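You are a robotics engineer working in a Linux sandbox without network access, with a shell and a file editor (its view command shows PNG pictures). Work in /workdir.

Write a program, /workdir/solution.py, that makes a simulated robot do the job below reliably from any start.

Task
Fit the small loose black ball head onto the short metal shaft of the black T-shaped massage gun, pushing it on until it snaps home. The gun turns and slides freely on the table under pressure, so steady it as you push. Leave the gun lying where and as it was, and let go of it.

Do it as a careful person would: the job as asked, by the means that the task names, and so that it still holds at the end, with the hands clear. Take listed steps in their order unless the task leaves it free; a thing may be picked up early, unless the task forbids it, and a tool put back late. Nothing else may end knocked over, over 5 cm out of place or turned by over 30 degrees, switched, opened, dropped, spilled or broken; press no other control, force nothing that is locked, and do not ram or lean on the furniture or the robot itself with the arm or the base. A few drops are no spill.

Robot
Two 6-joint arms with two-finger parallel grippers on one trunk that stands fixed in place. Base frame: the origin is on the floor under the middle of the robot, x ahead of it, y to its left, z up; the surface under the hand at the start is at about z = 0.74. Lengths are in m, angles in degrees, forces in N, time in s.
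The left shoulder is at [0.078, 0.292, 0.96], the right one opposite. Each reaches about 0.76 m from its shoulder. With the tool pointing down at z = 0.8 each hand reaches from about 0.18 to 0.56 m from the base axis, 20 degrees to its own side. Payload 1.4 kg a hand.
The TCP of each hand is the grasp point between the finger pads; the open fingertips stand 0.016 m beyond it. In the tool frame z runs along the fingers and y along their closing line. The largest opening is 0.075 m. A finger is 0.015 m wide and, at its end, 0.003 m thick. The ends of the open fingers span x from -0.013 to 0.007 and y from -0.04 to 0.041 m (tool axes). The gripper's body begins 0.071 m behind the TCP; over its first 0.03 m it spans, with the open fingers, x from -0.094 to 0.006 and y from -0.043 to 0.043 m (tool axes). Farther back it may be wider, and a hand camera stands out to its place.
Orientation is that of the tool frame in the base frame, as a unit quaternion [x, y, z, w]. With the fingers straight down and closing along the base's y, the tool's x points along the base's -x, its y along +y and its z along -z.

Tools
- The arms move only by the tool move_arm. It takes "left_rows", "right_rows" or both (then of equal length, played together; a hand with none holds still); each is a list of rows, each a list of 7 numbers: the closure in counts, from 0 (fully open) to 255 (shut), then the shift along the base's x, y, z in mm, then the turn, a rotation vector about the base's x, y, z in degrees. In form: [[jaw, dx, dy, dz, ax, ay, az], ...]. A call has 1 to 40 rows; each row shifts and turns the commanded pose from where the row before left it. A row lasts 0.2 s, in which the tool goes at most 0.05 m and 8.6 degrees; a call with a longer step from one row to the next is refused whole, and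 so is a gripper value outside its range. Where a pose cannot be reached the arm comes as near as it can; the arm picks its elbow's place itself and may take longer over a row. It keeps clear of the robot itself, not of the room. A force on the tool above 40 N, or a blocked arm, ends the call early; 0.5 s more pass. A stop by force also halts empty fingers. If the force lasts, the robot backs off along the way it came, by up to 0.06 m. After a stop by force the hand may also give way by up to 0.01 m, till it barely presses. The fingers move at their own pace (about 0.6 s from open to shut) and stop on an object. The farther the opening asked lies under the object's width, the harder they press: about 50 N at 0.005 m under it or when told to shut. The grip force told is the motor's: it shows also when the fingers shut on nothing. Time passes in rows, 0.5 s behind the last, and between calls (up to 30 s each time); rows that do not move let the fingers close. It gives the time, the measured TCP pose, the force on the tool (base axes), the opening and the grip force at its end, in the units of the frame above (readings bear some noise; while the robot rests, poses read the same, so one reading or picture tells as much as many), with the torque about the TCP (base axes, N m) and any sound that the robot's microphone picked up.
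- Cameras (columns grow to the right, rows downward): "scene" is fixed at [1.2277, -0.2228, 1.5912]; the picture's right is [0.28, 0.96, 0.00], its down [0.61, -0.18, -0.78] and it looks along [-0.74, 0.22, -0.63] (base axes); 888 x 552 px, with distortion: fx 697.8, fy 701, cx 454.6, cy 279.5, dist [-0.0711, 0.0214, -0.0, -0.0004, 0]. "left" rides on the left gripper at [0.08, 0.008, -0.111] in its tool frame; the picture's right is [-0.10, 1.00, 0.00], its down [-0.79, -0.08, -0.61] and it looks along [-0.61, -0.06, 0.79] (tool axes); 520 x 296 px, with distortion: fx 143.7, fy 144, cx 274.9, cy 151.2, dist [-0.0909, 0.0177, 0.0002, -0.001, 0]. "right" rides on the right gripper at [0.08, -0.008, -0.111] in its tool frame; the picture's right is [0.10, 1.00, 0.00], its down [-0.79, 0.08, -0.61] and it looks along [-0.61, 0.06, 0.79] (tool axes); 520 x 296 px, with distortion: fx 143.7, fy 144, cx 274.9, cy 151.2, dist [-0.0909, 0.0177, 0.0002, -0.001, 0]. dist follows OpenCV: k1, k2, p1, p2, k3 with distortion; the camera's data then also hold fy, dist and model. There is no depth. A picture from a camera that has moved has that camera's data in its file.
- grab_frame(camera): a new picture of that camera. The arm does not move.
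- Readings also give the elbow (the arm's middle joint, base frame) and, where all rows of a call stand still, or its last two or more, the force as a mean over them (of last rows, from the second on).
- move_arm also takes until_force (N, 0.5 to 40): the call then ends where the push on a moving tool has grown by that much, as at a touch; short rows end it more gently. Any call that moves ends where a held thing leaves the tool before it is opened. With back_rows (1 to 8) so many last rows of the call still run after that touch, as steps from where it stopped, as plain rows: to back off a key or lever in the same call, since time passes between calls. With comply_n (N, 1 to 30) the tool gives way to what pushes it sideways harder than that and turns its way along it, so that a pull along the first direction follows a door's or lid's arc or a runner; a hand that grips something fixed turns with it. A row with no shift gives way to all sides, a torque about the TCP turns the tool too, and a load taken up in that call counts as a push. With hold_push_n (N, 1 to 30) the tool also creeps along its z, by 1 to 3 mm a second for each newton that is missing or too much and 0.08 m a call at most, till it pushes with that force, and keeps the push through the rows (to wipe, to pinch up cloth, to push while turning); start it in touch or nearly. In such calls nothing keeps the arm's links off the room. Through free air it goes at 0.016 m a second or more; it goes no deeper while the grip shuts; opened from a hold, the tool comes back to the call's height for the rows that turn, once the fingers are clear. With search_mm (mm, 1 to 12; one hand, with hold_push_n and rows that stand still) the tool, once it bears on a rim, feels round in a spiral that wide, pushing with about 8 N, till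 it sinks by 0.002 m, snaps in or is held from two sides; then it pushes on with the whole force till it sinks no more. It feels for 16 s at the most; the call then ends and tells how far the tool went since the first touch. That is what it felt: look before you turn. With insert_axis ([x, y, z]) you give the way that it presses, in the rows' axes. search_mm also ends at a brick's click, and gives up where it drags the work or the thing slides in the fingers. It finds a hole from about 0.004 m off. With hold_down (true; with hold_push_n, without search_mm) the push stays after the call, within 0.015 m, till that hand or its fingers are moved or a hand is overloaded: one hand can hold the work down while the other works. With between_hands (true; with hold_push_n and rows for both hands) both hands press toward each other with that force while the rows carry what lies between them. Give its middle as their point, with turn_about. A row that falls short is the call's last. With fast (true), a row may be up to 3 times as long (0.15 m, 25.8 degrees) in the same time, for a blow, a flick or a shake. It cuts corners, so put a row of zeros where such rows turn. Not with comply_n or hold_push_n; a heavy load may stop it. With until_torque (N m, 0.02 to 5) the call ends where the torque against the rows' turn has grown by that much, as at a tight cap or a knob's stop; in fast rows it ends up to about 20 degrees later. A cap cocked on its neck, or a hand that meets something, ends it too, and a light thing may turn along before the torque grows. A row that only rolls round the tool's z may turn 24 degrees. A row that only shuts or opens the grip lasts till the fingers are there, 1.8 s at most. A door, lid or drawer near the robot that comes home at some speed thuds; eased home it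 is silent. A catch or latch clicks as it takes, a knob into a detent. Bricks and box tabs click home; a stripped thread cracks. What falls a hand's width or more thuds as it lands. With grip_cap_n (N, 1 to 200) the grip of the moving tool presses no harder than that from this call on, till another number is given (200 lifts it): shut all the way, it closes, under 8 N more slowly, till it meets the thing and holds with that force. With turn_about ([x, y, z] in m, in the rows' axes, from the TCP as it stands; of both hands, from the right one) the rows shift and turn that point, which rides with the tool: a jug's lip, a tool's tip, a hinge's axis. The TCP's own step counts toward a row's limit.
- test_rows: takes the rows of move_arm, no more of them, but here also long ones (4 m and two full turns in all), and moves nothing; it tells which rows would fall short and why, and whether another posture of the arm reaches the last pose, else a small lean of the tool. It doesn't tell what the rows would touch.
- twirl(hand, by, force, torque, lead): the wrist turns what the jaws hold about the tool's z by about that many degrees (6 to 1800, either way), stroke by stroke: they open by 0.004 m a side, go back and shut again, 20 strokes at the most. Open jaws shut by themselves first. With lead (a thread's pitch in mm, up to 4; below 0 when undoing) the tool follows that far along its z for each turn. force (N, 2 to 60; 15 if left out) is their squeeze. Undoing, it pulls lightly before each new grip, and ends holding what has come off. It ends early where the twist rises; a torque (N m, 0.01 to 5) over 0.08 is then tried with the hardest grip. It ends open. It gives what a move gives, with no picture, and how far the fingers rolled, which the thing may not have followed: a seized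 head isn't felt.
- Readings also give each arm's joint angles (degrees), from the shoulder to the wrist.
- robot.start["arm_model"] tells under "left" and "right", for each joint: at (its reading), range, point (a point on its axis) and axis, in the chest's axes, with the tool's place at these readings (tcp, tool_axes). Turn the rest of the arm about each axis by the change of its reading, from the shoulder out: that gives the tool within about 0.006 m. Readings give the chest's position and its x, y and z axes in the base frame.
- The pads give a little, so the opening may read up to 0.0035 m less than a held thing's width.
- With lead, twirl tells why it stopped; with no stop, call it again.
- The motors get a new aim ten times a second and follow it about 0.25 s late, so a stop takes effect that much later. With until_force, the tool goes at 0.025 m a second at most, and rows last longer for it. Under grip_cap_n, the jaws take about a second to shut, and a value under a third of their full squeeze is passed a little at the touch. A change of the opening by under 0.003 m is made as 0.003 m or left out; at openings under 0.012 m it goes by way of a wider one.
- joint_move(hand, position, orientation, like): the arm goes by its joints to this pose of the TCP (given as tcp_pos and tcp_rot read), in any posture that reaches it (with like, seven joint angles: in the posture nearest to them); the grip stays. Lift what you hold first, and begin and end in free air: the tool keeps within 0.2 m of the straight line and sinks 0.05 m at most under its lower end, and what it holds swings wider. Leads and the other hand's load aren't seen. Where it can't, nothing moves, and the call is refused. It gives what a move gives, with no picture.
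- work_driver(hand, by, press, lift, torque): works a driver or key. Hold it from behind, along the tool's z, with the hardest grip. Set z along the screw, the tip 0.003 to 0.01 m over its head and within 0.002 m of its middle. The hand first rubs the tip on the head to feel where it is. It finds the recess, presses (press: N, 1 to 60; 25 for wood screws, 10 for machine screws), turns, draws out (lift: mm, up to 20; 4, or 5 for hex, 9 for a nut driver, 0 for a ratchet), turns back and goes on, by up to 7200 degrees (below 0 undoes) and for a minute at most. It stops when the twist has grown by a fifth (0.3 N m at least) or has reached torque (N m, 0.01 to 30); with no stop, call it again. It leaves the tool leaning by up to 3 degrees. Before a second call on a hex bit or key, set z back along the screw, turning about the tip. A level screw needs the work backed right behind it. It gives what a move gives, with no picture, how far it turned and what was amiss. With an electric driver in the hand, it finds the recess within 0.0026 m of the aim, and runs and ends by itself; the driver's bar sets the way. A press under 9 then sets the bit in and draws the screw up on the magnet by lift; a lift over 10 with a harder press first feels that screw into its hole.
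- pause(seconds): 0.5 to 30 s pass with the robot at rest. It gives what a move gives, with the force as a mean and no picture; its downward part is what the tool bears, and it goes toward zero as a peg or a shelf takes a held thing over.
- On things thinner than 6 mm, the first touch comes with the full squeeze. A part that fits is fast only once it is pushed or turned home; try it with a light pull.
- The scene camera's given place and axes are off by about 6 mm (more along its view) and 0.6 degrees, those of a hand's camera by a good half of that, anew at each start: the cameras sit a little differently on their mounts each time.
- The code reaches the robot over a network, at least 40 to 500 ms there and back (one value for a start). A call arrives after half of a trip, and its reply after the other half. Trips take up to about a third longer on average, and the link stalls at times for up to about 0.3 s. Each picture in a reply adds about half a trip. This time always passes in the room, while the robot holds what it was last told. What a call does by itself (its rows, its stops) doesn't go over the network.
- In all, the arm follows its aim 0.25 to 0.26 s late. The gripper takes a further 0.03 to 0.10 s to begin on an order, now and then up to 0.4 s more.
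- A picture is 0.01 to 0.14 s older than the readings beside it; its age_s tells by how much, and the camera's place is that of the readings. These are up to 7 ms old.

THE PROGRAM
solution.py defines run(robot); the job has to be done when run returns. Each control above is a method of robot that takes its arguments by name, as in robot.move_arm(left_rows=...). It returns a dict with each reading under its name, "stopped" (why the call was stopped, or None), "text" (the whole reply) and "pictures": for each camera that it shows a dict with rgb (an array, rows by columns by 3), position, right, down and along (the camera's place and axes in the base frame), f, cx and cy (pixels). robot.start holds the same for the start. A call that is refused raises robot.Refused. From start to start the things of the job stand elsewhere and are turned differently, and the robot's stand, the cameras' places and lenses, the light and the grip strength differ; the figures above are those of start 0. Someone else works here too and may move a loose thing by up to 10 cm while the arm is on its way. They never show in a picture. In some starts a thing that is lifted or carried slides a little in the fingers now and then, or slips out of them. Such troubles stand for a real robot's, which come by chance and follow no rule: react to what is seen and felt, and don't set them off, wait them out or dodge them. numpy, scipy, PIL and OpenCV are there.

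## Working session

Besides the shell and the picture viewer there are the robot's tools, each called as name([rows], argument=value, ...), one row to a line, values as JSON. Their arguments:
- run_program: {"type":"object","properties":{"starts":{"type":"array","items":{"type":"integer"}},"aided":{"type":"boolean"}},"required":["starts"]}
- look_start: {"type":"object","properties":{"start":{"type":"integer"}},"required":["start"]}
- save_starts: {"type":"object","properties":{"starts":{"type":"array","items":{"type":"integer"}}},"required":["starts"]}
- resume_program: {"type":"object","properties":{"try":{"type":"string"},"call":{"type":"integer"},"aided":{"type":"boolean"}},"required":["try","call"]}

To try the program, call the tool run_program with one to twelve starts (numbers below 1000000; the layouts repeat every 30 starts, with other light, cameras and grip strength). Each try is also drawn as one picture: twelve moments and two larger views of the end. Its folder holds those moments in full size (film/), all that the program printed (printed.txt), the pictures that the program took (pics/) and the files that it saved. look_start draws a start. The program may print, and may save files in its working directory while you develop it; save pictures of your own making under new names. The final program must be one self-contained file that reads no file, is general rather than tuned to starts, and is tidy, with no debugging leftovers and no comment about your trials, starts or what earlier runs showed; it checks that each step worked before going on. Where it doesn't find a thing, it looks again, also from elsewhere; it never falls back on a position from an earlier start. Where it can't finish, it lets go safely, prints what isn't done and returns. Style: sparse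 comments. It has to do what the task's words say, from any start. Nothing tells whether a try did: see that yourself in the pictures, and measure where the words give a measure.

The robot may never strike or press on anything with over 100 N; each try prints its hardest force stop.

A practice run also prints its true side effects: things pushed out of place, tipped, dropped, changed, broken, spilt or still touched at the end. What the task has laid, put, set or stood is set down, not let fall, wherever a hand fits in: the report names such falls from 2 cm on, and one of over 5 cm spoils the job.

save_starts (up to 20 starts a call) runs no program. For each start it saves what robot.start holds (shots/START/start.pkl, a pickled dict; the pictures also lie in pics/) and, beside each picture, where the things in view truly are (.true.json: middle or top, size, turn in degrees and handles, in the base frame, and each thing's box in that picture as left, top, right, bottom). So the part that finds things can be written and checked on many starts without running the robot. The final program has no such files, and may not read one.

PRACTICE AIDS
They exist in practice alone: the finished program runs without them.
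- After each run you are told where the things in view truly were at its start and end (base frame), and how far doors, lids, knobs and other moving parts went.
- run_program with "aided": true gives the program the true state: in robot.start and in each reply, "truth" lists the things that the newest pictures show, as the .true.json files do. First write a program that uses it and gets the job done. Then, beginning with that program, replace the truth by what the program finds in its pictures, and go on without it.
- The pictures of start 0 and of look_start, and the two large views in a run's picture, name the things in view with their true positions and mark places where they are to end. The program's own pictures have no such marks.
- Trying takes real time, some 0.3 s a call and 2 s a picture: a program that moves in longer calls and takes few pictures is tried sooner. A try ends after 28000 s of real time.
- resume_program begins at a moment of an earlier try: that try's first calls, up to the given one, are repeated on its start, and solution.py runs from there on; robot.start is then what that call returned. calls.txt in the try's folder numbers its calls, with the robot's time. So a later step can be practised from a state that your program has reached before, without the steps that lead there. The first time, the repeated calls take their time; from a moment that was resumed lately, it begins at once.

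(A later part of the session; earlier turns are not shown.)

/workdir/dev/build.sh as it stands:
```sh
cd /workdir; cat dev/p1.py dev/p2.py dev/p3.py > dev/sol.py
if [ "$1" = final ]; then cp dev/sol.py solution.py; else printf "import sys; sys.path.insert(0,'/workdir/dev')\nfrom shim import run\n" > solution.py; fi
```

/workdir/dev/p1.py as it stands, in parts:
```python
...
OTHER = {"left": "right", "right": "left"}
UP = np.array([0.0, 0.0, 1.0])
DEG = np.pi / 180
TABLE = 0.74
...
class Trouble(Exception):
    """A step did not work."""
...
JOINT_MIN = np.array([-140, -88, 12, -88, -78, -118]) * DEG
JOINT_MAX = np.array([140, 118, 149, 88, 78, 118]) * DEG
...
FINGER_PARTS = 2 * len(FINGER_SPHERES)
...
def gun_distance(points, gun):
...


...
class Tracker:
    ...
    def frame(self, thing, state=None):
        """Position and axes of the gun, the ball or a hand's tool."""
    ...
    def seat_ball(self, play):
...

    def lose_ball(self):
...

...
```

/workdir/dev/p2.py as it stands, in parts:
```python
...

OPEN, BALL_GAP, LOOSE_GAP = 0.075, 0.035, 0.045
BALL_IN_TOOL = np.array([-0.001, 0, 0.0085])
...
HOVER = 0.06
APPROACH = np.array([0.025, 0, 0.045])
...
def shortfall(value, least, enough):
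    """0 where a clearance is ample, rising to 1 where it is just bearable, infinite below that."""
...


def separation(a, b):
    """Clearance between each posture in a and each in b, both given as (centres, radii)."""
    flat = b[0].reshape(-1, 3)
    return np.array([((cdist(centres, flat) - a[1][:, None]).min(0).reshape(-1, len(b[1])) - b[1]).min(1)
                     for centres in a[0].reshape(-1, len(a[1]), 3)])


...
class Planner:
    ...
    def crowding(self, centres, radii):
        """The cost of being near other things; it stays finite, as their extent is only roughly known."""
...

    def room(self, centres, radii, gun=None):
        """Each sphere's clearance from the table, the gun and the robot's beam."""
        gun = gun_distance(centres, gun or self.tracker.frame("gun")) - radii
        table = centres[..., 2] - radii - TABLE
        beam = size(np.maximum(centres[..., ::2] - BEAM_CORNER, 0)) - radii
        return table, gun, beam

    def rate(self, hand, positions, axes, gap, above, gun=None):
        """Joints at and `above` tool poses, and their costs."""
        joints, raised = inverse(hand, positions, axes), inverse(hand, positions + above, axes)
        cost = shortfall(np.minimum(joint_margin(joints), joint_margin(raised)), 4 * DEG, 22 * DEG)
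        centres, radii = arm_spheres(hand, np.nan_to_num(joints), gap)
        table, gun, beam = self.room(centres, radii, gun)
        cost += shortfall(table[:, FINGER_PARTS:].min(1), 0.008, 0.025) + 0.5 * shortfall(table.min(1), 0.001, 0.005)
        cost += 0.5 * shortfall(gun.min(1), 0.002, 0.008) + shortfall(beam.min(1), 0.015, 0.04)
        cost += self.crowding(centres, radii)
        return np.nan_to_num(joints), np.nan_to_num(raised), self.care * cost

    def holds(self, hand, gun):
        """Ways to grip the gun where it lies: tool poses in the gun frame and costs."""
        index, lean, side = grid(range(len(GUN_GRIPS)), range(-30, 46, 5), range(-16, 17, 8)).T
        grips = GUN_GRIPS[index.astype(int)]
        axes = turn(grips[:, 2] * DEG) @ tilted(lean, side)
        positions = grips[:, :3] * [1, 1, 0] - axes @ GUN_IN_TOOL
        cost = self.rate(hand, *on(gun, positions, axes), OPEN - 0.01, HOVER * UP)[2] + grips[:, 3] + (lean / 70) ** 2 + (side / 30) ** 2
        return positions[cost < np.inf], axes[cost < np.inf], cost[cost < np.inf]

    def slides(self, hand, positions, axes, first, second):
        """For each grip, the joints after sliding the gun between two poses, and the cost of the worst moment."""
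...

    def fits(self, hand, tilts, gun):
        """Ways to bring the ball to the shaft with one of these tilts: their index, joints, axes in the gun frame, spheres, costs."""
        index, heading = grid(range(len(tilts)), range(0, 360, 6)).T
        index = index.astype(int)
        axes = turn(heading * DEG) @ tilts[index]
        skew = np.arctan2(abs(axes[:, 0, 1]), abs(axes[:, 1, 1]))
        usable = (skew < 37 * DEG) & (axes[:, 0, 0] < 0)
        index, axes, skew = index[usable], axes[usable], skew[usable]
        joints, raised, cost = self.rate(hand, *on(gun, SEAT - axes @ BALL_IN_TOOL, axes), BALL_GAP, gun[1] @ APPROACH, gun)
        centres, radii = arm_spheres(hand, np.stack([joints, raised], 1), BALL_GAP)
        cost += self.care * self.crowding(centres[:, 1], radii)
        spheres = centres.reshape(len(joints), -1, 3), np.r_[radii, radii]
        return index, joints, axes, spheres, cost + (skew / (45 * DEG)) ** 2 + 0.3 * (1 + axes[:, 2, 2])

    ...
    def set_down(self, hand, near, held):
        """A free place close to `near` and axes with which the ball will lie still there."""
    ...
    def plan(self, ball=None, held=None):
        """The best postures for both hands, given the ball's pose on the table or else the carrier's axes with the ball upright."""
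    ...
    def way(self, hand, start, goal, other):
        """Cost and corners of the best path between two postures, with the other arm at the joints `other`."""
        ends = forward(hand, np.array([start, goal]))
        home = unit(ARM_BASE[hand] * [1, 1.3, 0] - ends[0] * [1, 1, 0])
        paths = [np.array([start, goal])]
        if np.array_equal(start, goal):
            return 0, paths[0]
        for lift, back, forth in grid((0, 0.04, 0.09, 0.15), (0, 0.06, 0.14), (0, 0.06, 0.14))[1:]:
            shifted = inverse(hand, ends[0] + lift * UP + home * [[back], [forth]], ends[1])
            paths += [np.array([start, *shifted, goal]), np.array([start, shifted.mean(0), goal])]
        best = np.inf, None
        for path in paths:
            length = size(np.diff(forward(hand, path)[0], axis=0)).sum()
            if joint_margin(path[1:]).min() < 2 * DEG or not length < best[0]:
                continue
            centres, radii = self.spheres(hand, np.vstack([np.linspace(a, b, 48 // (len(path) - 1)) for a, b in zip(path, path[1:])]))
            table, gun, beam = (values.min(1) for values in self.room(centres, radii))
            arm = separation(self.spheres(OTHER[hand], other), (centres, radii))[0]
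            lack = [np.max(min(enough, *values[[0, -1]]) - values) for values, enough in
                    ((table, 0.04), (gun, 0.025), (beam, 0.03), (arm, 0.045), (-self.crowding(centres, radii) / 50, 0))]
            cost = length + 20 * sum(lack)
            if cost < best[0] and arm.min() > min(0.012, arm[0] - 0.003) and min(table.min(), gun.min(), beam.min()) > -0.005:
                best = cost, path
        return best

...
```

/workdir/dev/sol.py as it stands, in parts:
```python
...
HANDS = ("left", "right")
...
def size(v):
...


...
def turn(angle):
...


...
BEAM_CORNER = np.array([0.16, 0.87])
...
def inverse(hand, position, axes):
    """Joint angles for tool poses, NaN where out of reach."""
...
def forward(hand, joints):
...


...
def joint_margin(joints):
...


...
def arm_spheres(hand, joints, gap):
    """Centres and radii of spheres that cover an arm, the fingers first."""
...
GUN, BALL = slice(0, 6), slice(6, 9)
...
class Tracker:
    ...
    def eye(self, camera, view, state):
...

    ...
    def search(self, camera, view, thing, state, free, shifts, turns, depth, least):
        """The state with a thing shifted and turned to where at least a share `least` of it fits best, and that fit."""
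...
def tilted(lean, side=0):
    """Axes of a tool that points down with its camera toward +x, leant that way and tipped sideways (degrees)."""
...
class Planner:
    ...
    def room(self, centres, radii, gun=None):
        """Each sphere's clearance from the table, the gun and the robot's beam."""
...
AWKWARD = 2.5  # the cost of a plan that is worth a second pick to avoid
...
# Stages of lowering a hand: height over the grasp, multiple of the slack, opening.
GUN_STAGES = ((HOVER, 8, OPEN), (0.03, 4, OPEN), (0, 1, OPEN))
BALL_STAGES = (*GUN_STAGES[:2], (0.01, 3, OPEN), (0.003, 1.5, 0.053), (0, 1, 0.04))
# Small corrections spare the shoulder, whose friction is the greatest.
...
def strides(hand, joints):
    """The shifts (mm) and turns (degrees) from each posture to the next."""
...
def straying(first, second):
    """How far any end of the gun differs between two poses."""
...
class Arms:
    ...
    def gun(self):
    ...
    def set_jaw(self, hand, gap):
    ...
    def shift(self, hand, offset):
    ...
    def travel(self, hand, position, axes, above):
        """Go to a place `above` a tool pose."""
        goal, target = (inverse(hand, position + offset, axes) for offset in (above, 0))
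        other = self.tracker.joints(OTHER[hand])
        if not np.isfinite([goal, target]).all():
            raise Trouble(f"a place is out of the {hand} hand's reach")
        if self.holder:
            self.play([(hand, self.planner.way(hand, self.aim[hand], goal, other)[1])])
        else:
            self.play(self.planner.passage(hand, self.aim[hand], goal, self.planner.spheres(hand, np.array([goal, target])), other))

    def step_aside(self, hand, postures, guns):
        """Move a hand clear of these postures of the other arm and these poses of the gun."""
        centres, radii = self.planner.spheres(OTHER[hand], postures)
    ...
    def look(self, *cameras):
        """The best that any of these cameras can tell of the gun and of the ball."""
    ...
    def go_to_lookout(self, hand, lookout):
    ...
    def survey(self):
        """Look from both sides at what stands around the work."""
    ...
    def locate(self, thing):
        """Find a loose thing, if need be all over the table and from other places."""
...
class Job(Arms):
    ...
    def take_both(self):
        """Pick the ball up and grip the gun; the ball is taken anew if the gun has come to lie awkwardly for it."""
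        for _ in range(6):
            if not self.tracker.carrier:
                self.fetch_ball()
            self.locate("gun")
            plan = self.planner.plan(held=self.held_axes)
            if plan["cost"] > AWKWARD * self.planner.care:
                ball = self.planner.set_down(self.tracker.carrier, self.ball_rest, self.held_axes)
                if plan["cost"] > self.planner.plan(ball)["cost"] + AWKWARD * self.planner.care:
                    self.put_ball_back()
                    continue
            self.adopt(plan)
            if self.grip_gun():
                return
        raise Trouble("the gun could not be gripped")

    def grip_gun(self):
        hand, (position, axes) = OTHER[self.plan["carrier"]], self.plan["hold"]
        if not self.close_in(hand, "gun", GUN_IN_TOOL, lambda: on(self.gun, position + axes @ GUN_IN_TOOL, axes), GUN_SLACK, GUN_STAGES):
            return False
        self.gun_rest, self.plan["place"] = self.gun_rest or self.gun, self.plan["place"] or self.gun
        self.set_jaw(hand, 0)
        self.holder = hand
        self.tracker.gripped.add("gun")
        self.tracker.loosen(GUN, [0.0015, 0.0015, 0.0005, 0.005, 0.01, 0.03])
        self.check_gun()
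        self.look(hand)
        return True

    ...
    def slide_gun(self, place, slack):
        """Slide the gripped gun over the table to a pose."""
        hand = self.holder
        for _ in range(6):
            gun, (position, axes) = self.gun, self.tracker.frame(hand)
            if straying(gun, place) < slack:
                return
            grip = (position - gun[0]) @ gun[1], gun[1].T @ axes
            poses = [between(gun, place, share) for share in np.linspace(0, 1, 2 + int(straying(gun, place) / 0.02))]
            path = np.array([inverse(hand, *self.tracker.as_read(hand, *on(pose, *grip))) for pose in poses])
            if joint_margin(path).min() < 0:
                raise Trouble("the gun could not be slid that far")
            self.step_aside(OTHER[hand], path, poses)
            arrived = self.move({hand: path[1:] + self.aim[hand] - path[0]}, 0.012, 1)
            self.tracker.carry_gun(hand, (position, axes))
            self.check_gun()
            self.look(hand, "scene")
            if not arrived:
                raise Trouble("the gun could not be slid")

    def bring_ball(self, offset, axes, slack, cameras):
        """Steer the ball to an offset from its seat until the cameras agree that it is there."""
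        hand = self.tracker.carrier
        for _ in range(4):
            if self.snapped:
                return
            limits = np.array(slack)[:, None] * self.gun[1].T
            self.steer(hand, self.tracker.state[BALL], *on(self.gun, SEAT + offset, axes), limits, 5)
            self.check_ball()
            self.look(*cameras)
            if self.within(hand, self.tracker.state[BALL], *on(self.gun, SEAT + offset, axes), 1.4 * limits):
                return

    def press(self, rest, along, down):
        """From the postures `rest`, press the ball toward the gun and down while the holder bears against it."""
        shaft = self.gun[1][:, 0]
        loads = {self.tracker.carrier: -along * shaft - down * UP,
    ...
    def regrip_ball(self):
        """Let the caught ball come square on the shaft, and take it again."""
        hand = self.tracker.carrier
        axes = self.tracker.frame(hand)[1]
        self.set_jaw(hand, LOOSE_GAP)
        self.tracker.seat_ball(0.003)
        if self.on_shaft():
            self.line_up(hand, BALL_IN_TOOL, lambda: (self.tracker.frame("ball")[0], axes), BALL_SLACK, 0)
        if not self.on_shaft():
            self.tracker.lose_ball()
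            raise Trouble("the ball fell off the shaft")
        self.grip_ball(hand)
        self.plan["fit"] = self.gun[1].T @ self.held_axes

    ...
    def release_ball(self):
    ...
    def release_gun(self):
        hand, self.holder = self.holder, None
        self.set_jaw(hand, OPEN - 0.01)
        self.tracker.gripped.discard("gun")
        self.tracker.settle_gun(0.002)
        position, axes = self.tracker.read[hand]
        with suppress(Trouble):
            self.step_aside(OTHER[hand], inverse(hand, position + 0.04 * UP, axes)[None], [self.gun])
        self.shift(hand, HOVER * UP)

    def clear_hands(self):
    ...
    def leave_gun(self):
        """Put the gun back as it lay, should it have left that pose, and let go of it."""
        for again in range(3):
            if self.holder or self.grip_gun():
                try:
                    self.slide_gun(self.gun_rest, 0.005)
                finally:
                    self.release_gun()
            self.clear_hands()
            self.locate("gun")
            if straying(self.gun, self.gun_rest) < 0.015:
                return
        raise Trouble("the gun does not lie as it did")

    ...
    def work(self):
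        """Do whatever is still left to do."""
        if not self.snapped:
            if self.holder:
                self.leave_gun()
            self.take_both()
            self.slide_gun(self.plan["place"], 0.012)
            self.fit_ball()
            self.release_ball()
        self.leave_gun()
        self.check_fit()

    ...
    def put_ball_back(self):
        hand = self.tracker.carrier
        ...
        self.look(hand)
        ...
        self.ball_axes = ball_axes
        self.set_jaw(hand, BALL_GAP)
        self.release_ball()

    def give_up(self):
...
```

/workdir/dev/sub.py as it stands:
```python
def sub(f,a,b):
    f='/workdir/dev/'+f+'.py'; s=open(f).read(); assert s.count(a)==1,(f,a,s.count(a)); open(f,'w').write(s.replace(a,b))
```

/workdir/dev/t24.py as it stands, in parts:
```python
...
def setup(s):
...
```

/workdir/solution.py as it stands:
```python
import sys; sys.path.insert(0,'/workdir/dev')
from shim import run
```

View /workdir/runs/049_start107/film.png

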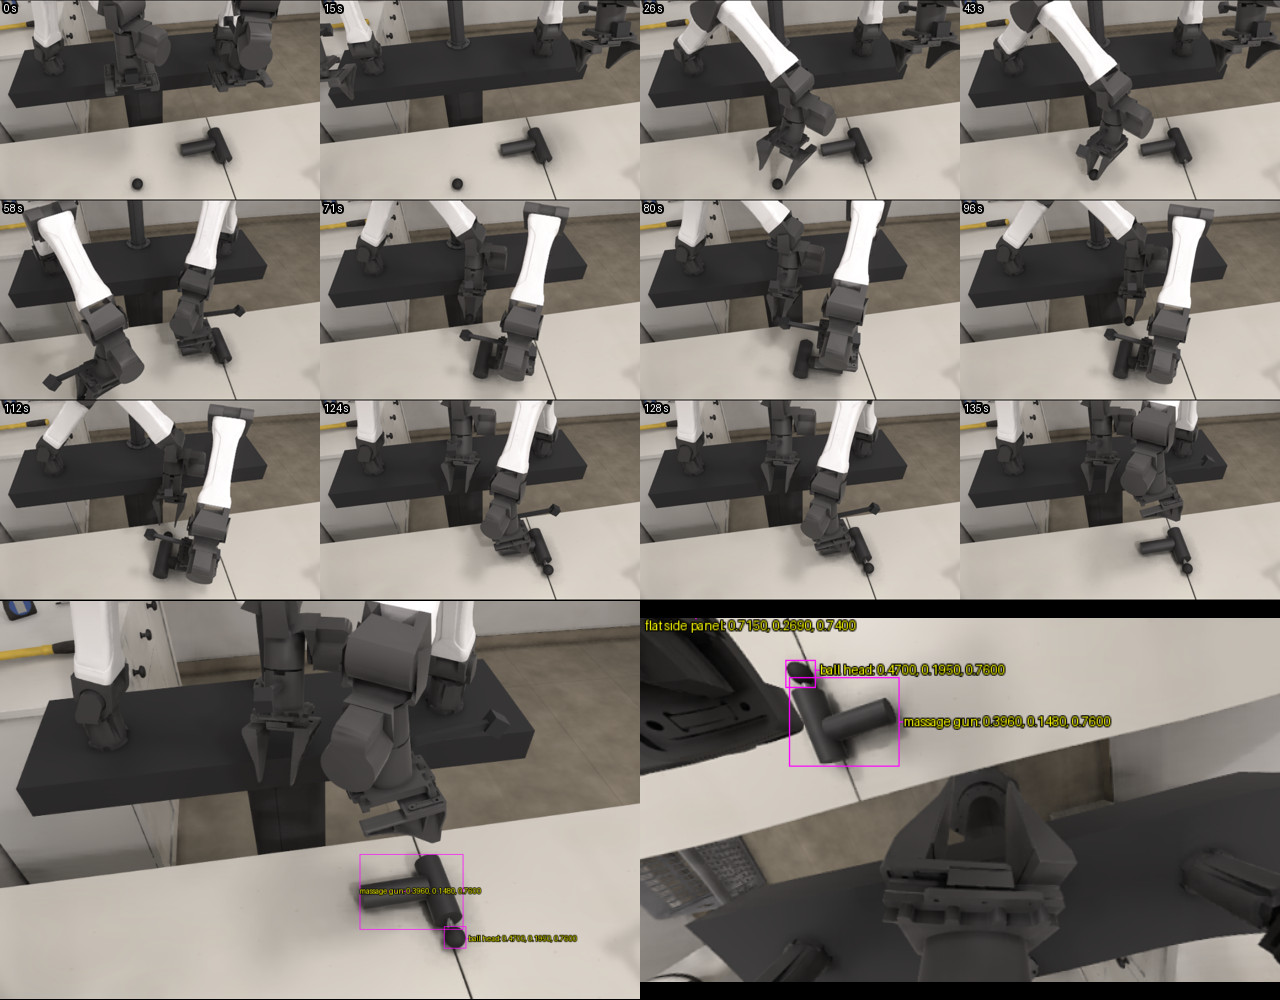

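```bash
cd /workdir; sed -n '53,123p' runs/049_start103/log.txt | grep -v '^L' | sed -E 's/ +/ /g; s/ move//' | cut -c1-110 | awk 'NR<14 || NR>20'; cat > dev/xb.py <<'EOF'
import sys,pickle,re,numpy as np
sys.path.insert(0,'/workdir/dev')
from sol import *
def run(robot):
    job=Job(robot); job.survey(); out=[]; rng=np.random.default_rng(0)
    for hand in HANDS:
        n=0
        while n<45:
            axes=turn(rng.uniform(0,2*np.pi))@tilted(np.array([rng.uniform(-30,45)]))[0]
            y=rng.uniform(-.12,.25); z=rng.choice([.77,.815,.86]); xs=np.arange(.40,.15,-.01)
            path=inverse(hand,np.c_[xs,0*xs+y,0*xs+z],axes+np.zeros((len(xs),1,1)))
            ok=np.cumprod(joint_margin(path)>0).astype(bool); path=path[ok]
            if len(path)<8 or job.planner.room(*arm_spheres(hand,path[-1],.075))[2].min()>.04: continue
            n+=1
            full=np.vstack([np.linspace(job.aim[hand],path[0],13)[:-1],path])
            r=robot.test_rows(**{hand+'_rows':[[0,*s] for s in strides(hand,full).tolist()]})
            out.append((hand,full,r['text']))
        job.go_to_lookout(hand,np.array([.3,.42,1.03]))
    pickle.dump(out,open('body.pkl','wb'))
EOF
printf "import sys; sys.path.insert(0,'/workdir/dev')\nfrom xb import run\n" > solution.py
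```

```text
# put_ball_back
 37 76.6 r22 p[ 426.6 -374. 985.5] F[ 5.5 1.3 1.1] g75.0 true[-127. -45.9 203. ] t1 
 38 82.2 l24 p[ 366.1 -110.6 826.5] F[-2.1 6.3 1. ] g25.0 true[ 188.2 68.5 52. ] t28 
 39 84.7 l8 p[ 367.4 -119. 777.9] F[-1.4 3.6 1.6] g25.0 true[ 194.3 74. 3. ] t30 
 41 87.2 l4 p[ 366.8 -119.6 768.4] F[-1.1 2.7 2. ] g25.0 true[194.3 74. -6. ] t30 
 42 88.8 l4 p[ 366.8 -119.5 768.3] F[-1.3 2.6 2.9] g25.0 true[194.3 74. -6. ] t30 
 43 90.5 l4 p[ 367.3 -119.4 768.2] F[ 2.1 -4.7 3.1] g25.0 true[194.3 74. -6. ] t30 
 44 92.1 l4 p[ 367.3 -119.3 768.1] F[-0.1 0.8 3.3] g25.0 true[194.3 74. -6. ] t31 
 45 93.3 l1 p[ 366. -119. 765.] F[-1.1 2.4 2.6] g35.0 true[196.1 74.9 -7. ] t32 
# release_ball
 46 94.6 l1 p[ 365.2 -116.3 765. ] F[ 1.2 -3.5 2.5] g44.9 true[194.7 75.3 -7. ] t27 
 47 96.2 l4 p[ 346.6 -117.2 792.8] F[-0.2 2.3 -2.8] g45.0 true[191.8 68.1 -7. ] t43 
# fetch_ball
 57 110.1 l6 p[ 366.3 -119.4 817.1] F[ 0.2 0.2 1.3] g75.0 true[191.3 69. -7. ] t41 
 58 112.0 l5 p[ 362.8 -113.1 801.8] F[ 0.1 0.5 1.6] g75.0 true[191.3 69. -7. ] t41 
 60 114.8 l5 p[ 360.8 -110.8 776. ] F[-2. 6.7 1.5] g75.0 true[191.3 69. -7. ] t41 
 61 116.5 l4 p[ 362.6 -114.7 779.1] F[-2.1 6.4 1.4] g75.0 true[191.3 69. -7. ] t41 
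 63 118.6 l1 p[ 362.6 -115.4 779.4] F[-0.1 1.7 0.8] g53.0 true[191.3 69. -7. ] t41 
 64 120.3 l4 p[ 362.1 -113.8 773.7] F[ 0.2 -1. 1.4] g53.0 true[191.3 69. -7. ] t41 
 66 122.4 l1 p[ 362.2 -113.4 773.3] F[-1.2 3.1 0.8] g40.0 true[191.3 69. -7. ] t41 
 67 124.1 l4 p[ 362. -114.2 770.3] F[ 0.3 -2.5 0.6] g40.0 true[191.3 69. -7. ] t41 
 68 125.7 l4 p[ 361.5 -111.1 768.6] F[-1.4 2.7 0.3] g40.0 true[191.3 69. -7. ] t41 
 69 127.4 l4 p[ 363. -114.7 769.6] F[-0.3 -1.6 -0.1] g40.0 true[191.3 69. -7. ] t41 
 70 129.0 l4 p[ 362.5 -112.3 770.5] F[-1.1 1.8 0.7] g40.0 true[191.3 69. -7. ] t41 
 71 130.6 l4 p[ 362.6 -112.3 768.7] F[-0.6 -0.3 0.4] g40.0 true[191.3 69. -7. ] t41 
 73 133.1 l4 p[ 362.7 -112.2 768.9] F[-1.9 4.7 0.4] g40.0 true[191.3 69. -7. ] t41 
 75 135.6 l4 p[ 365.2 -113.9 770.3] F[-1.4 2.2 0.8] g40.0 true[191.3 69. -7. ] t41 
 76 137.3 l4 p[ 363.5 -111.7 767.5] F[ 0.9 -3.7 -0.5] g40.0 true[191.3 69. -7. ] t41 
 77 138.9 l4 p[ 363.4 -111.9 767.9] F[-0.5 0.9 -0.1] g40.0 true[191.3 69. -7. ] t41 
 78 140.5 l4 p[ 363.5 -111.7 767.9] F[-0.8 1.3 0.1] g40.0 true[191.3 69. -7. ] t41 
 79 142.2 l4 p[ 363.3 -111.2 768.7] F[-1.6 3. -0.2] g40.0 true[191.3 69. -7. ] t41 
 80 143.8 l4 p[ 363.6 -112.4 769.8] F[-1.6 4. 0.1] g40.0 true[191.3 69. -7. ] t41 
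 82 146.3 l4 p[ 363.9 -115. 772.4] F[-1.6 6.5 0.9] g40.0 true[191.3 69. -7. ] t41 
 83 147.9 l4 p[ 364. -115.1 771.9] F[ 1.1 -3. 0.3] g40.0 true[191.3 69. -7. ] t41 
 84 149.6 l4 p[ 363.2 -111.1 768.1] F[ 0. 0.1 0.3] g40.0 true[191.3 69. -7. ] t41 
 85 151.2 l4 p[ 363.1 -112.1 769.9] F[-1.4 3.9 0.6] g40.0 true[191.3 69. -7. ] t41 
 87 153.7 l4 p[ 363.2 -113.8 769.5] F[ 0.3 -0.8 0.3] g40.0 true[191.3 69. -7. ] t41 
 88 155.3 l4 p[ 362.5 -112.5 769.6] F[-1.6 4.2 0.7] g40.0 true[191.3 69. -7. ] t41 
 90 157.8 l4 p[ 363.1 -114.2 770.3] F[-1.4 3.7 0.7] g40.0 true[191.3 69. -7. ] t41 
 91 159.5 l4 p[ 362.7 -114.6 770.4] F[-0.1 1.9 0.8] g40.0 true[191.3 69. -7. ] t41 
 92 161.1 l4 p[ 361.7 -113.7 769.7] F[-0.8 3.1 1.3] g40.0 true[191.3 69. -7. ] t41 
 94 163.6 l4 p[ 361.9 -113.8 769.4] F[-1.1 3.6 0.8] g40.0 true[191.3 69. -7. ] t41 
 96 165.7 l1 p[ 361.5 -114.3 769.7] F[-0.2 1.5 0.5] g25.0 true[190.9 67.6 -7. ] t41 
 97 167.6 l5 p[ 360.5 -110.3 816.3] F[-1.1 4.6 -2.1] g25.0 true[ 188.7 65.4 40. ] t40 
# locate gun
```

run_program(starts=[107], aided=true)

```text
start 107: the program ran to its end; ended at 36 s after 97 calls; force stops 0; side effects: none; picture: runs/050_start107/film.png
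truly, at the start (base frame, m): massage gun middle [0.399, 0.15, 0.76], turned 2.0 degrees; ball head middle [0.47, -0.06, 0.755], turned -90.0 degrees; mate cup middle [0.658, -0.217, 0.788], turned -90.0 degrees; flat side panel middle [0.715, 0.269, 0.74], its own corners [[0.608, 0.327, 0.74], [0.607, 0.215, 0.74], [0.821, 0.211, 0.74], [0.823, 0.323, 0.74]], 100% lying open
truly, at the end (base frame, m): massage gun middle [0.399, 0.15, 0.76], turned 2.0 degrees; flask cup middle [0.658, -0.315, 0.972], turned -70.0 degrees; panel sleeve middle [0.666, 0.556, 0.951], turned -164.0 degrees; vacuum flask middle [0.658, -0.315, 0.857], turned -70.0 degrees; parts tray middle [0.57, -0.57, 0.757], turned -10.0 degrees; inner tier side panel middle [0.666, 0.556, 0.85], its own corners [[0.65, 0.61, 0.758], [0.682, 0.502, 0.758], [0.682, 0.502, 0.942], [0.65, 0.61, 0.942]], 5% lying open; panel sleeve middle [0.618, 0.721, 0.951], turned -164.0 degrees; pen middle [0.65, -0.41, 0.745], turned -30.0 degrees
```

```bash
cd /workdir; python - <<'EOF'
import pickle
o=pickle.load(open('runs/050_start107/body.pkl','rb'))
for h,f,t in o[:4]: print(h,len(f),t[:500]); print()
EOF
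```

```text
left 37 left hand would fall short: row 32, 33, 34, 35, 36 (row 32: the arm would meet the robot's body; short by 0.009 m and 0.0 degrees; no clear posture reaches the last pose from here)

left 34 left hand would fall short: row 30, 31, 32, 33 (row 30: the arm would meet the robot's body; short by 0.009 m and 0.0 degrees; no clear posture reaches the last pose from here)

left 32 left hand would fall short: row 30, 31 (row 30: the arm would meet the robot's body; short by 0.005 m and 0.0 degrees; no clear posture reaches the last pose from here; it does with the tool turned by [2.0, 14.0, -4.0] degrees about the base axes)

left 37 left hand would fall short: row 27, 28, 29, 30, 31, 32, 33, 34, 35, 36 (row 27: the arm would meet the robot's body; short by 0.006 m and 0.0 degrees; no clear posture reaches the last pose from here)
```

```bash
cd /workdir; cat > /tmp/b.py <<'EOF'
import pickle,re,sys,numpy as np
sys.path.insert(0,'/workdir/dev')
from sol import *
np.set_printoptions(precision=0,suppress=True,linewidth=200)
o=pickle.load(open('runs/050_start107/body.pkl','rb')); D=[]
for h,f,t in o:
    m=re.search(r"\(row (\d+): the arm would meet the robot's body; short by ([\d.]+)",t)
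    if not m or int(m.group(1))<13: 
        if 'body' in t or 'short' in t: continue
        D.append((h,f[-1],False)); continue
    r=int(m.group(1)); D.append((h,(f[r]+f[r-1])/2,True))
print(len(D),sum(d[2] for d in D))
def clear(c,r,corner): return size(np.maximum(c[...,::2]-corner,0))-r
S=[arm_spheres(h,q,.075) for h,q,_ in D]; hit=np.array([d[2] for d in D])
for cx in (.16,.17,.18):
  for cz in (.87,.89,.91,.93):
    v=np.array([clear(c,r,[cx,cz]).min() for c,r in S])*1000
    print(cx,cz,np.percentile(v[hit],[0,10,50,90,100]),v[~hit].min() if (~hit).any() else '')
for (h,q,b),(c,r) in sorted(zip(D,S),key=lambda a:-clear(*a[1],BEAM_CORNER).min())[:14]:
    v=clear(c,r,BEAM_CORNER); p,a=forward(h,q); i=(c[:,0]-r).argmin()
    print(h,b,p*1000,round(v.min()*1000),v.argmin(),c[v.argmin()]*1000,r[v.argmin()])
EOF
python /tmp/b.py
```

```text
89 85
0.16 0.87 [-23. -11.  -3.   2.  38.] -1.214623289140862
0.16 0.89 [-24. -18.  -8.  -0.  34.] -15.417844721507773
0.16 0.91 [-26. -24. -12.  -0.  30.] -15.493629147843754
0.16 0.93 [-26. -24. -14.  -1.  15.] -15.493629147843754
0.17 0.87 [-24. -19. -10.  -6.  28.] -2.861999934209748
0.17 0.89 [-24. -22. -14. -10.  24.] -22.861999934209766
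0.17 0.91 [-27. -24. -16. -10.  21.] -24.0
0.17 0.93 [-27. -24. -18. -10.  15.] -24.0
0.18 0.87 [-24. -24. -16. -10.  19.] -7.158100361878214
0.18 0.89 [-24. -24. -18. -14.  15.] -22.861999934209766
0.18 0.91 [-37. -24. -18. -16.  11.] -24.0
0.18 0.93 [-37. -24. -18. -18.   8.] -24.0
left True [225. 241. 860.] 38 10 [210. 197. 883.] 0.014
left False [320. 243. 815.] 27 25 [211. 341. 839.] 0.024
right False [220.  82. 860.] 15 10 [187.  48. 881.] 0.014
left False [220. 135. 860.] 8 2 [177. 153. 883.] 0.014
left True [205. 163. 860.] 6 25 [ 64. 188. 900.] 0.024
right True [185.  -7. 860.] 5 9 [175. -47. 864.] 0.01
left True [185. 194. 860.] 4 2 [172. 238. 883.] 0.014
left True [185.  33. 815.] 4 1 [174.  73. 818.] 0.01
right True [225. -11. 815.] 3 4 [177. -29. 866.] 0.014
left True [255. 119. 770.] 3 15 [181. 121. 855.] 0.018
left True [285.  43. 815.] 2 25 [186. -61. 852.] 0.024
right True [225. -67. 770.] 2 5 [180. -28. 828.] 0.018
right True [265. -92. 815.] 2 7 [180. -31. 857.] 0.018
left True [205. 144. 860.] 1 9 [171. 169. 865.] 0.01
```

```bash
cd /workdir/dev; cat > /tmp/e.py <<'EOF'
from sub import sub
sub('p2', "OPEN, BALL_GAP, LOOSE_GAP = 0.075, 0.035, 0.045", "OPEN, GUN_GAP, LOOSE_GAP, BALL_GAP = 0.075, 0.064, 0.045, 0.035")
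sub('p2', '''        cost += shortfall(table[:, FINGER_PARTS:].min(1), 0.008, 0.025) + 0.5 * shortfall(table.min(1), 0.001, 0.005)
        cost += 0.5 * shortfall(gun.min(1), 0.002, 0.008) + shortfall(beam.min(1), 0.015, 0.04)
        cost += self.crowding(centres, radii)
''', '''        beam = np.minimum(beam, beam_distance(centres + above) - radii)
        cost += shortfall(table[:, FINGER_PARTS:].min(1), 0.008, 0.025) + 1.5 * shortfall(table.min(1), 0.001, 0.006)
        cost += 0.5 * shortfall(gun.min(1), 0.002, 0.008) + shortfall(beam.min(1), 0.015, 0.04)
        cost += self.crowding(centres, radii)
''')
sub('p2', '''        gun = gun_distance(centres, gun or self.tracker.frame("gun")) - radii
        table = centres[..., 2] - radii - TABLE
        beam = size(np.maximum(centres[..., ::2] - BEAM_CORNER, 0)) - radii
        return table, gun, beam
''', '''        return centres[..., 2] - TABLE - radii, gun_distance(centres, gun or self.tracker.frame("gun")) - radii, beam_distance(centres) - radii
''')
sub('p2', '''def separation(a, b):''', '''def beam_distance(points):
    return size(np.maximum(points[..., ::2] - BEAM_CORNER, 0))


def separation(a, b):''')
sub('p2', "arm.min() > min(0.012, arm[0] - 0.003) and min(table.min(), gun.min(), beam.min()) > -0.005:",
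 "min(table.min(), gun.min()) > -0.005 and all(gaps.min() > min(0.012, gaps[0] - 0.003) for gaps in (arm, beam)):")
s=open('p2.py').read().replace("OPEN - 0.01","GUN_GAP"); open('p2.py','w').write(s)
sub('p2', "ball[0] - axes @ BALL_IN_TOOL, axes, GUN_GAP,", "ball[0] - axes @ BALL_IN_TOOL, axes, 0.055,")
sub('p2', '''    def fits(self, hand, tilts, gun):''', '''    def grip_to_slide(self, hands, place):
        """The hand and the grip that suit best for sliding the gun to a pose."""
        best, lying = (np.inf, None), self.tracker.frame("gun")
        for hand in hands:
            positions, axes, cost = self.holds(hand, lying)
            if len(cost):
                cost = cost + self.slides(hand, positions, axes, lying, place)[1]
                if cost.min() < best[0]:
                    best = cost.min(), (hand, positions[cost.argmin()], axes[cost.argmin()])
        if not best[1]:
            raise Trouble("no grip lets the gun be slid back")
        return best[1]

    def fits(self, hand, tilts, gun):''')
sub('p3', "GUN_STAGES = ((HOVER, 8, OPEN), (0.03, 4, OPEN), (0, 1, OPEN))\nBALL_STAGES = (*GUN_STAGES[:2], ",
 "GUN_STAGES = ((HOVER, 8, OPEN), (0.028, 2.5, OPEN), (0, 1, GUN_GAP))\nBALL_STAGES = ((HOVER, 8, OPEN), (0.03, 4, OPEN), ")
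sub('p3', "self.set_jaw(hand, OPEN - 0.01)", "self.set_jaw(hand, GUN_GAP)")
sub('p3', '''            if plan["cost"] > AWKWARD * self.planner.care:''', '''            if plan["cost"] > AWKWARD:''')
sub('p3', ''' + AWKWARD * self.planner.care:''', ''' + AWKWARD:''')
sub('p3', '''            if self.grip_gun():
                return
''', '''            if self.grip_gun(OTHER[plan["carrier"]], *plan["hold"]):
                return
''')
sub('p3', '''    def grip_gun(self):
        hand, (position, axes) = OTHER[self.plan["carrier"]], self.plan["hold"]
''', '''    def grip_gun(self, hand, position, axes):
''')
sub('p3', '''        self.gun_rest, self.plan["place"] = self.gun_rest or self.gun, self.plan["place"] or self.gun
''', '''        self.gun_rest, self.plan["place"] = self.gun_rest or self.gun, self.plan["place"] or self.gun
''')
sub('p3', '''            if joint_margin(path).min() < 0:
                raise Trouble("the gun could not be slid that far")
''', '''            if joint_margin(path).min() < -5 * DEG:
                raise Trouble("the gun could not be slid that far")
            path = np.clip(path, JOINT_MIN, JOINT_MAX)
''')
sub('p3', '''        for again in range(3):
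            if self.holder or self.grip_gun():
                try:
                    self.slide_gun(self.gun_rest, 0.005)
                finally:
                    self.release_gun()
            self.clear_hands()
            self.locate("gun")
            if straying(self.gun, self.gun_rest) < 0.015:
                return
''', '''        for _ in range(4):
            if self.holder:
                with suppress(Trouble):
                    self.slide_gun(self.gun_rest, 0.005)
                self.release_gun()
            self.clear_hands()
            self.locate("gun")
            if straying(self.gun, self.gun_rest) < 0.015:
                return
            self.grip_gun(*self.planner.grip_to_slide([hand for hand in HANDS if hand != self.tracker.carrier], self.gun_rest))
''')
sub('p3', '''        self.set_jaw(hand, LOOSE_GAP)
        if self.snapped:
            self.tracker.seat_ball(0.001)
        else:
            self.tracker.lose_ball()
        away, closing = self.gun[1] @ APPROACH, self.tracker.frame(hand)[1][:, 1]
        self.shift(hand, away - (away @ closing) * closing)
        self.look(*HANDS)
''', '''        if self.snapped:
            self.set_jaw(hand, LOOSE_GAP)
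            self.tracker.seat_ball(0.001)
            away, closing = self.gun[1] @ APPROACH, self.tracker.frame(hand)[1][:, 1]
            self.shift(hand, away - (away @ closing) * closing)
        else:
            self.set_jaw(hand, BALL_GAP)
            self.set_jaw(hand, OPEN)
            self.tracker.lose_ball()
            self.shift(hand, HOVER * UP)
        self.look(*HANDS)
''')
sub('p3', '''        self.set_jaw(hand, BALL_GAP)
        self.release_ball()
''', '''        self.release_ball()
''')
sub('p3', '''        if self.holder:
            with suppress(Trouble):
                self.leave_gun()
        if self.tracker.carrier:
            self.put_ball_back()
        self.clear_hands()
''', '''        if self.gun_rest:
            with suppress(Trouble):
                self.leave_gun()
        if self.holder:
            self.release_gun()
        if self.tracker.carrier:
            self.put_ball_back()
        self.clear_hands()
''')
EOF
PYTHONPATH=. python /tmp/e.py; cd ..; bash dev/build.sh; sed -i 's/^    if abs(p\[.fit.\]\[2,1\])>.05:/    if 0:/' dev/t24.py; python dev/t24.py
```

```text
0 1.86 r h[-60. -42.] 90/-0/0 f180/-30/0 [-24 -54 140]
1 0.69 r h[-96.   1.] 177/25/-7 f180/-30/0 
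2 1.86 r h[-61. -43.] 89/-10/8 f162/-30/0 [ 62 -88 -60]
3 0.83 r h[-96.   0.] 0/-30/0 f198/-30/0 
4 2.85 r h[-61. -71.] 269/5/-8 f144/-30/0 
5 0.23 l h[-61. -43.] 89/-5/8 f180/-30/0 
6 1.43 r h[-96.   0.] 0/-30/0 f216/-30/0 
7 1.19 r h[-61. -61.] 86/-30/7 f156/10/0 
8 3.05 r h[-61. -74.] 265/40/-6 f186/-30/0 [-82 -41  20]
9 1.71 r h[-96.  -1.] 4/-30/-7 f216/-30/0 
10 1.99 l h[-60. -74.] 270/45/0 f174/-5/0 
11 0.74 l h[-96.   1.] 176/30/-7 f186/-30/0 
12 0.84 r h[-60. -42.] 90/-0/0 f174/-30/0 
13 1.86 r h[-96.   0.] 0/-30/0 f192/-30/0 [ 0  0 40]
14 0.66 r h[-96.   1.] 177/25/-7 f180/-30/0 
15 0.48 r h[-61. -43.] 89/-10/8 f180/-30/0 
16 0.71 l h[-61. -39.] 94/30/7 f162/-30/0 
17 1.93 r h[-61. -45.] 86/-30/7 f168/-30/0 [ 35 -55 -60]
18 2.45 l h[-61. -38.] 95/40/6 f192/-30/0 [-131   -4   60]
19 1.28 r h[-60. -43.] 90/-5/0 f186/-30/0 [-17 -33  20]
20 1.68 l h[-61. -61.] 86/-30/7 f162/25/0 
21 1.69 r h[-96.   0.] 0/-30/0 f186/-30/0 
22 1.74 r h[-96.   0.] 0/-30/0 f198/-30/0 [-15 -75   0]
23 1.30 l h[-61. -40.] 92/15/8 f174/-30/0 [  0   0 -40]
24 2.16 r h[-96.   1.] 177/25/-7 f174/-30/0 [  1 -85 -60]
25 1.97 l h[-61. -41.] 91/5/8 f174/-20/0 [  0   0 -60]
26 1.93 r h[-60. -42.] 90/-0/0 f174/-30/0 [  0   0 160]
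27 3.26 r h[-60. -74.] 270/45/0 f174/-5/0 [-170 -161   20]
28 1.30 r h[-96.   1.] 177/25/-7 f174/-30/0 
29 1.90 r h[-61. -45.] 87/-25/7 f162/-30/0 [ -46 -100  -40]
```

```bash
cd /workdir; cat > dev/t25.py <<'EOF'
"""t25.py : cost of the plan with the ball in hand after the gun has been moved"""
from t24 import *
rng=np.random.default_rng(1)
for s in range(30):
    k,P=setup(s); B=(k.state[BALL].copy(),np.eye(3)); p=P.plan(B); k.bearer=p['carrier']; g=k.state[:2].copy(); o=[]
    for a in np.arange(6)*np.pi/3+rng.uniform(0,1):
        k.state[:2]=g+rng.uniform(.05,.1)*np.array([np.cos(a),np.sin(a)])
        if k.state[0]<.3 or gun_distance(B[0],k.frame('gun'))<.03: continue
        q=P.plan(held=p['pick']); t=f"{q['cost']:.1f}"
        if q['cost']>2.5: t+=f"({P.plan(P.set_down(p['carrier'],B[0],p['pick']))['cost']:.1f})"
        o.append(t)
    print(s,p['carrier'][0],f"{p['cost']:.1f}",g*1000,*o,flush=True)
EOF
cd dev; nohup python t25.py > /tmp/t25.txt 2>&1 &
```

```text
(no output)
```

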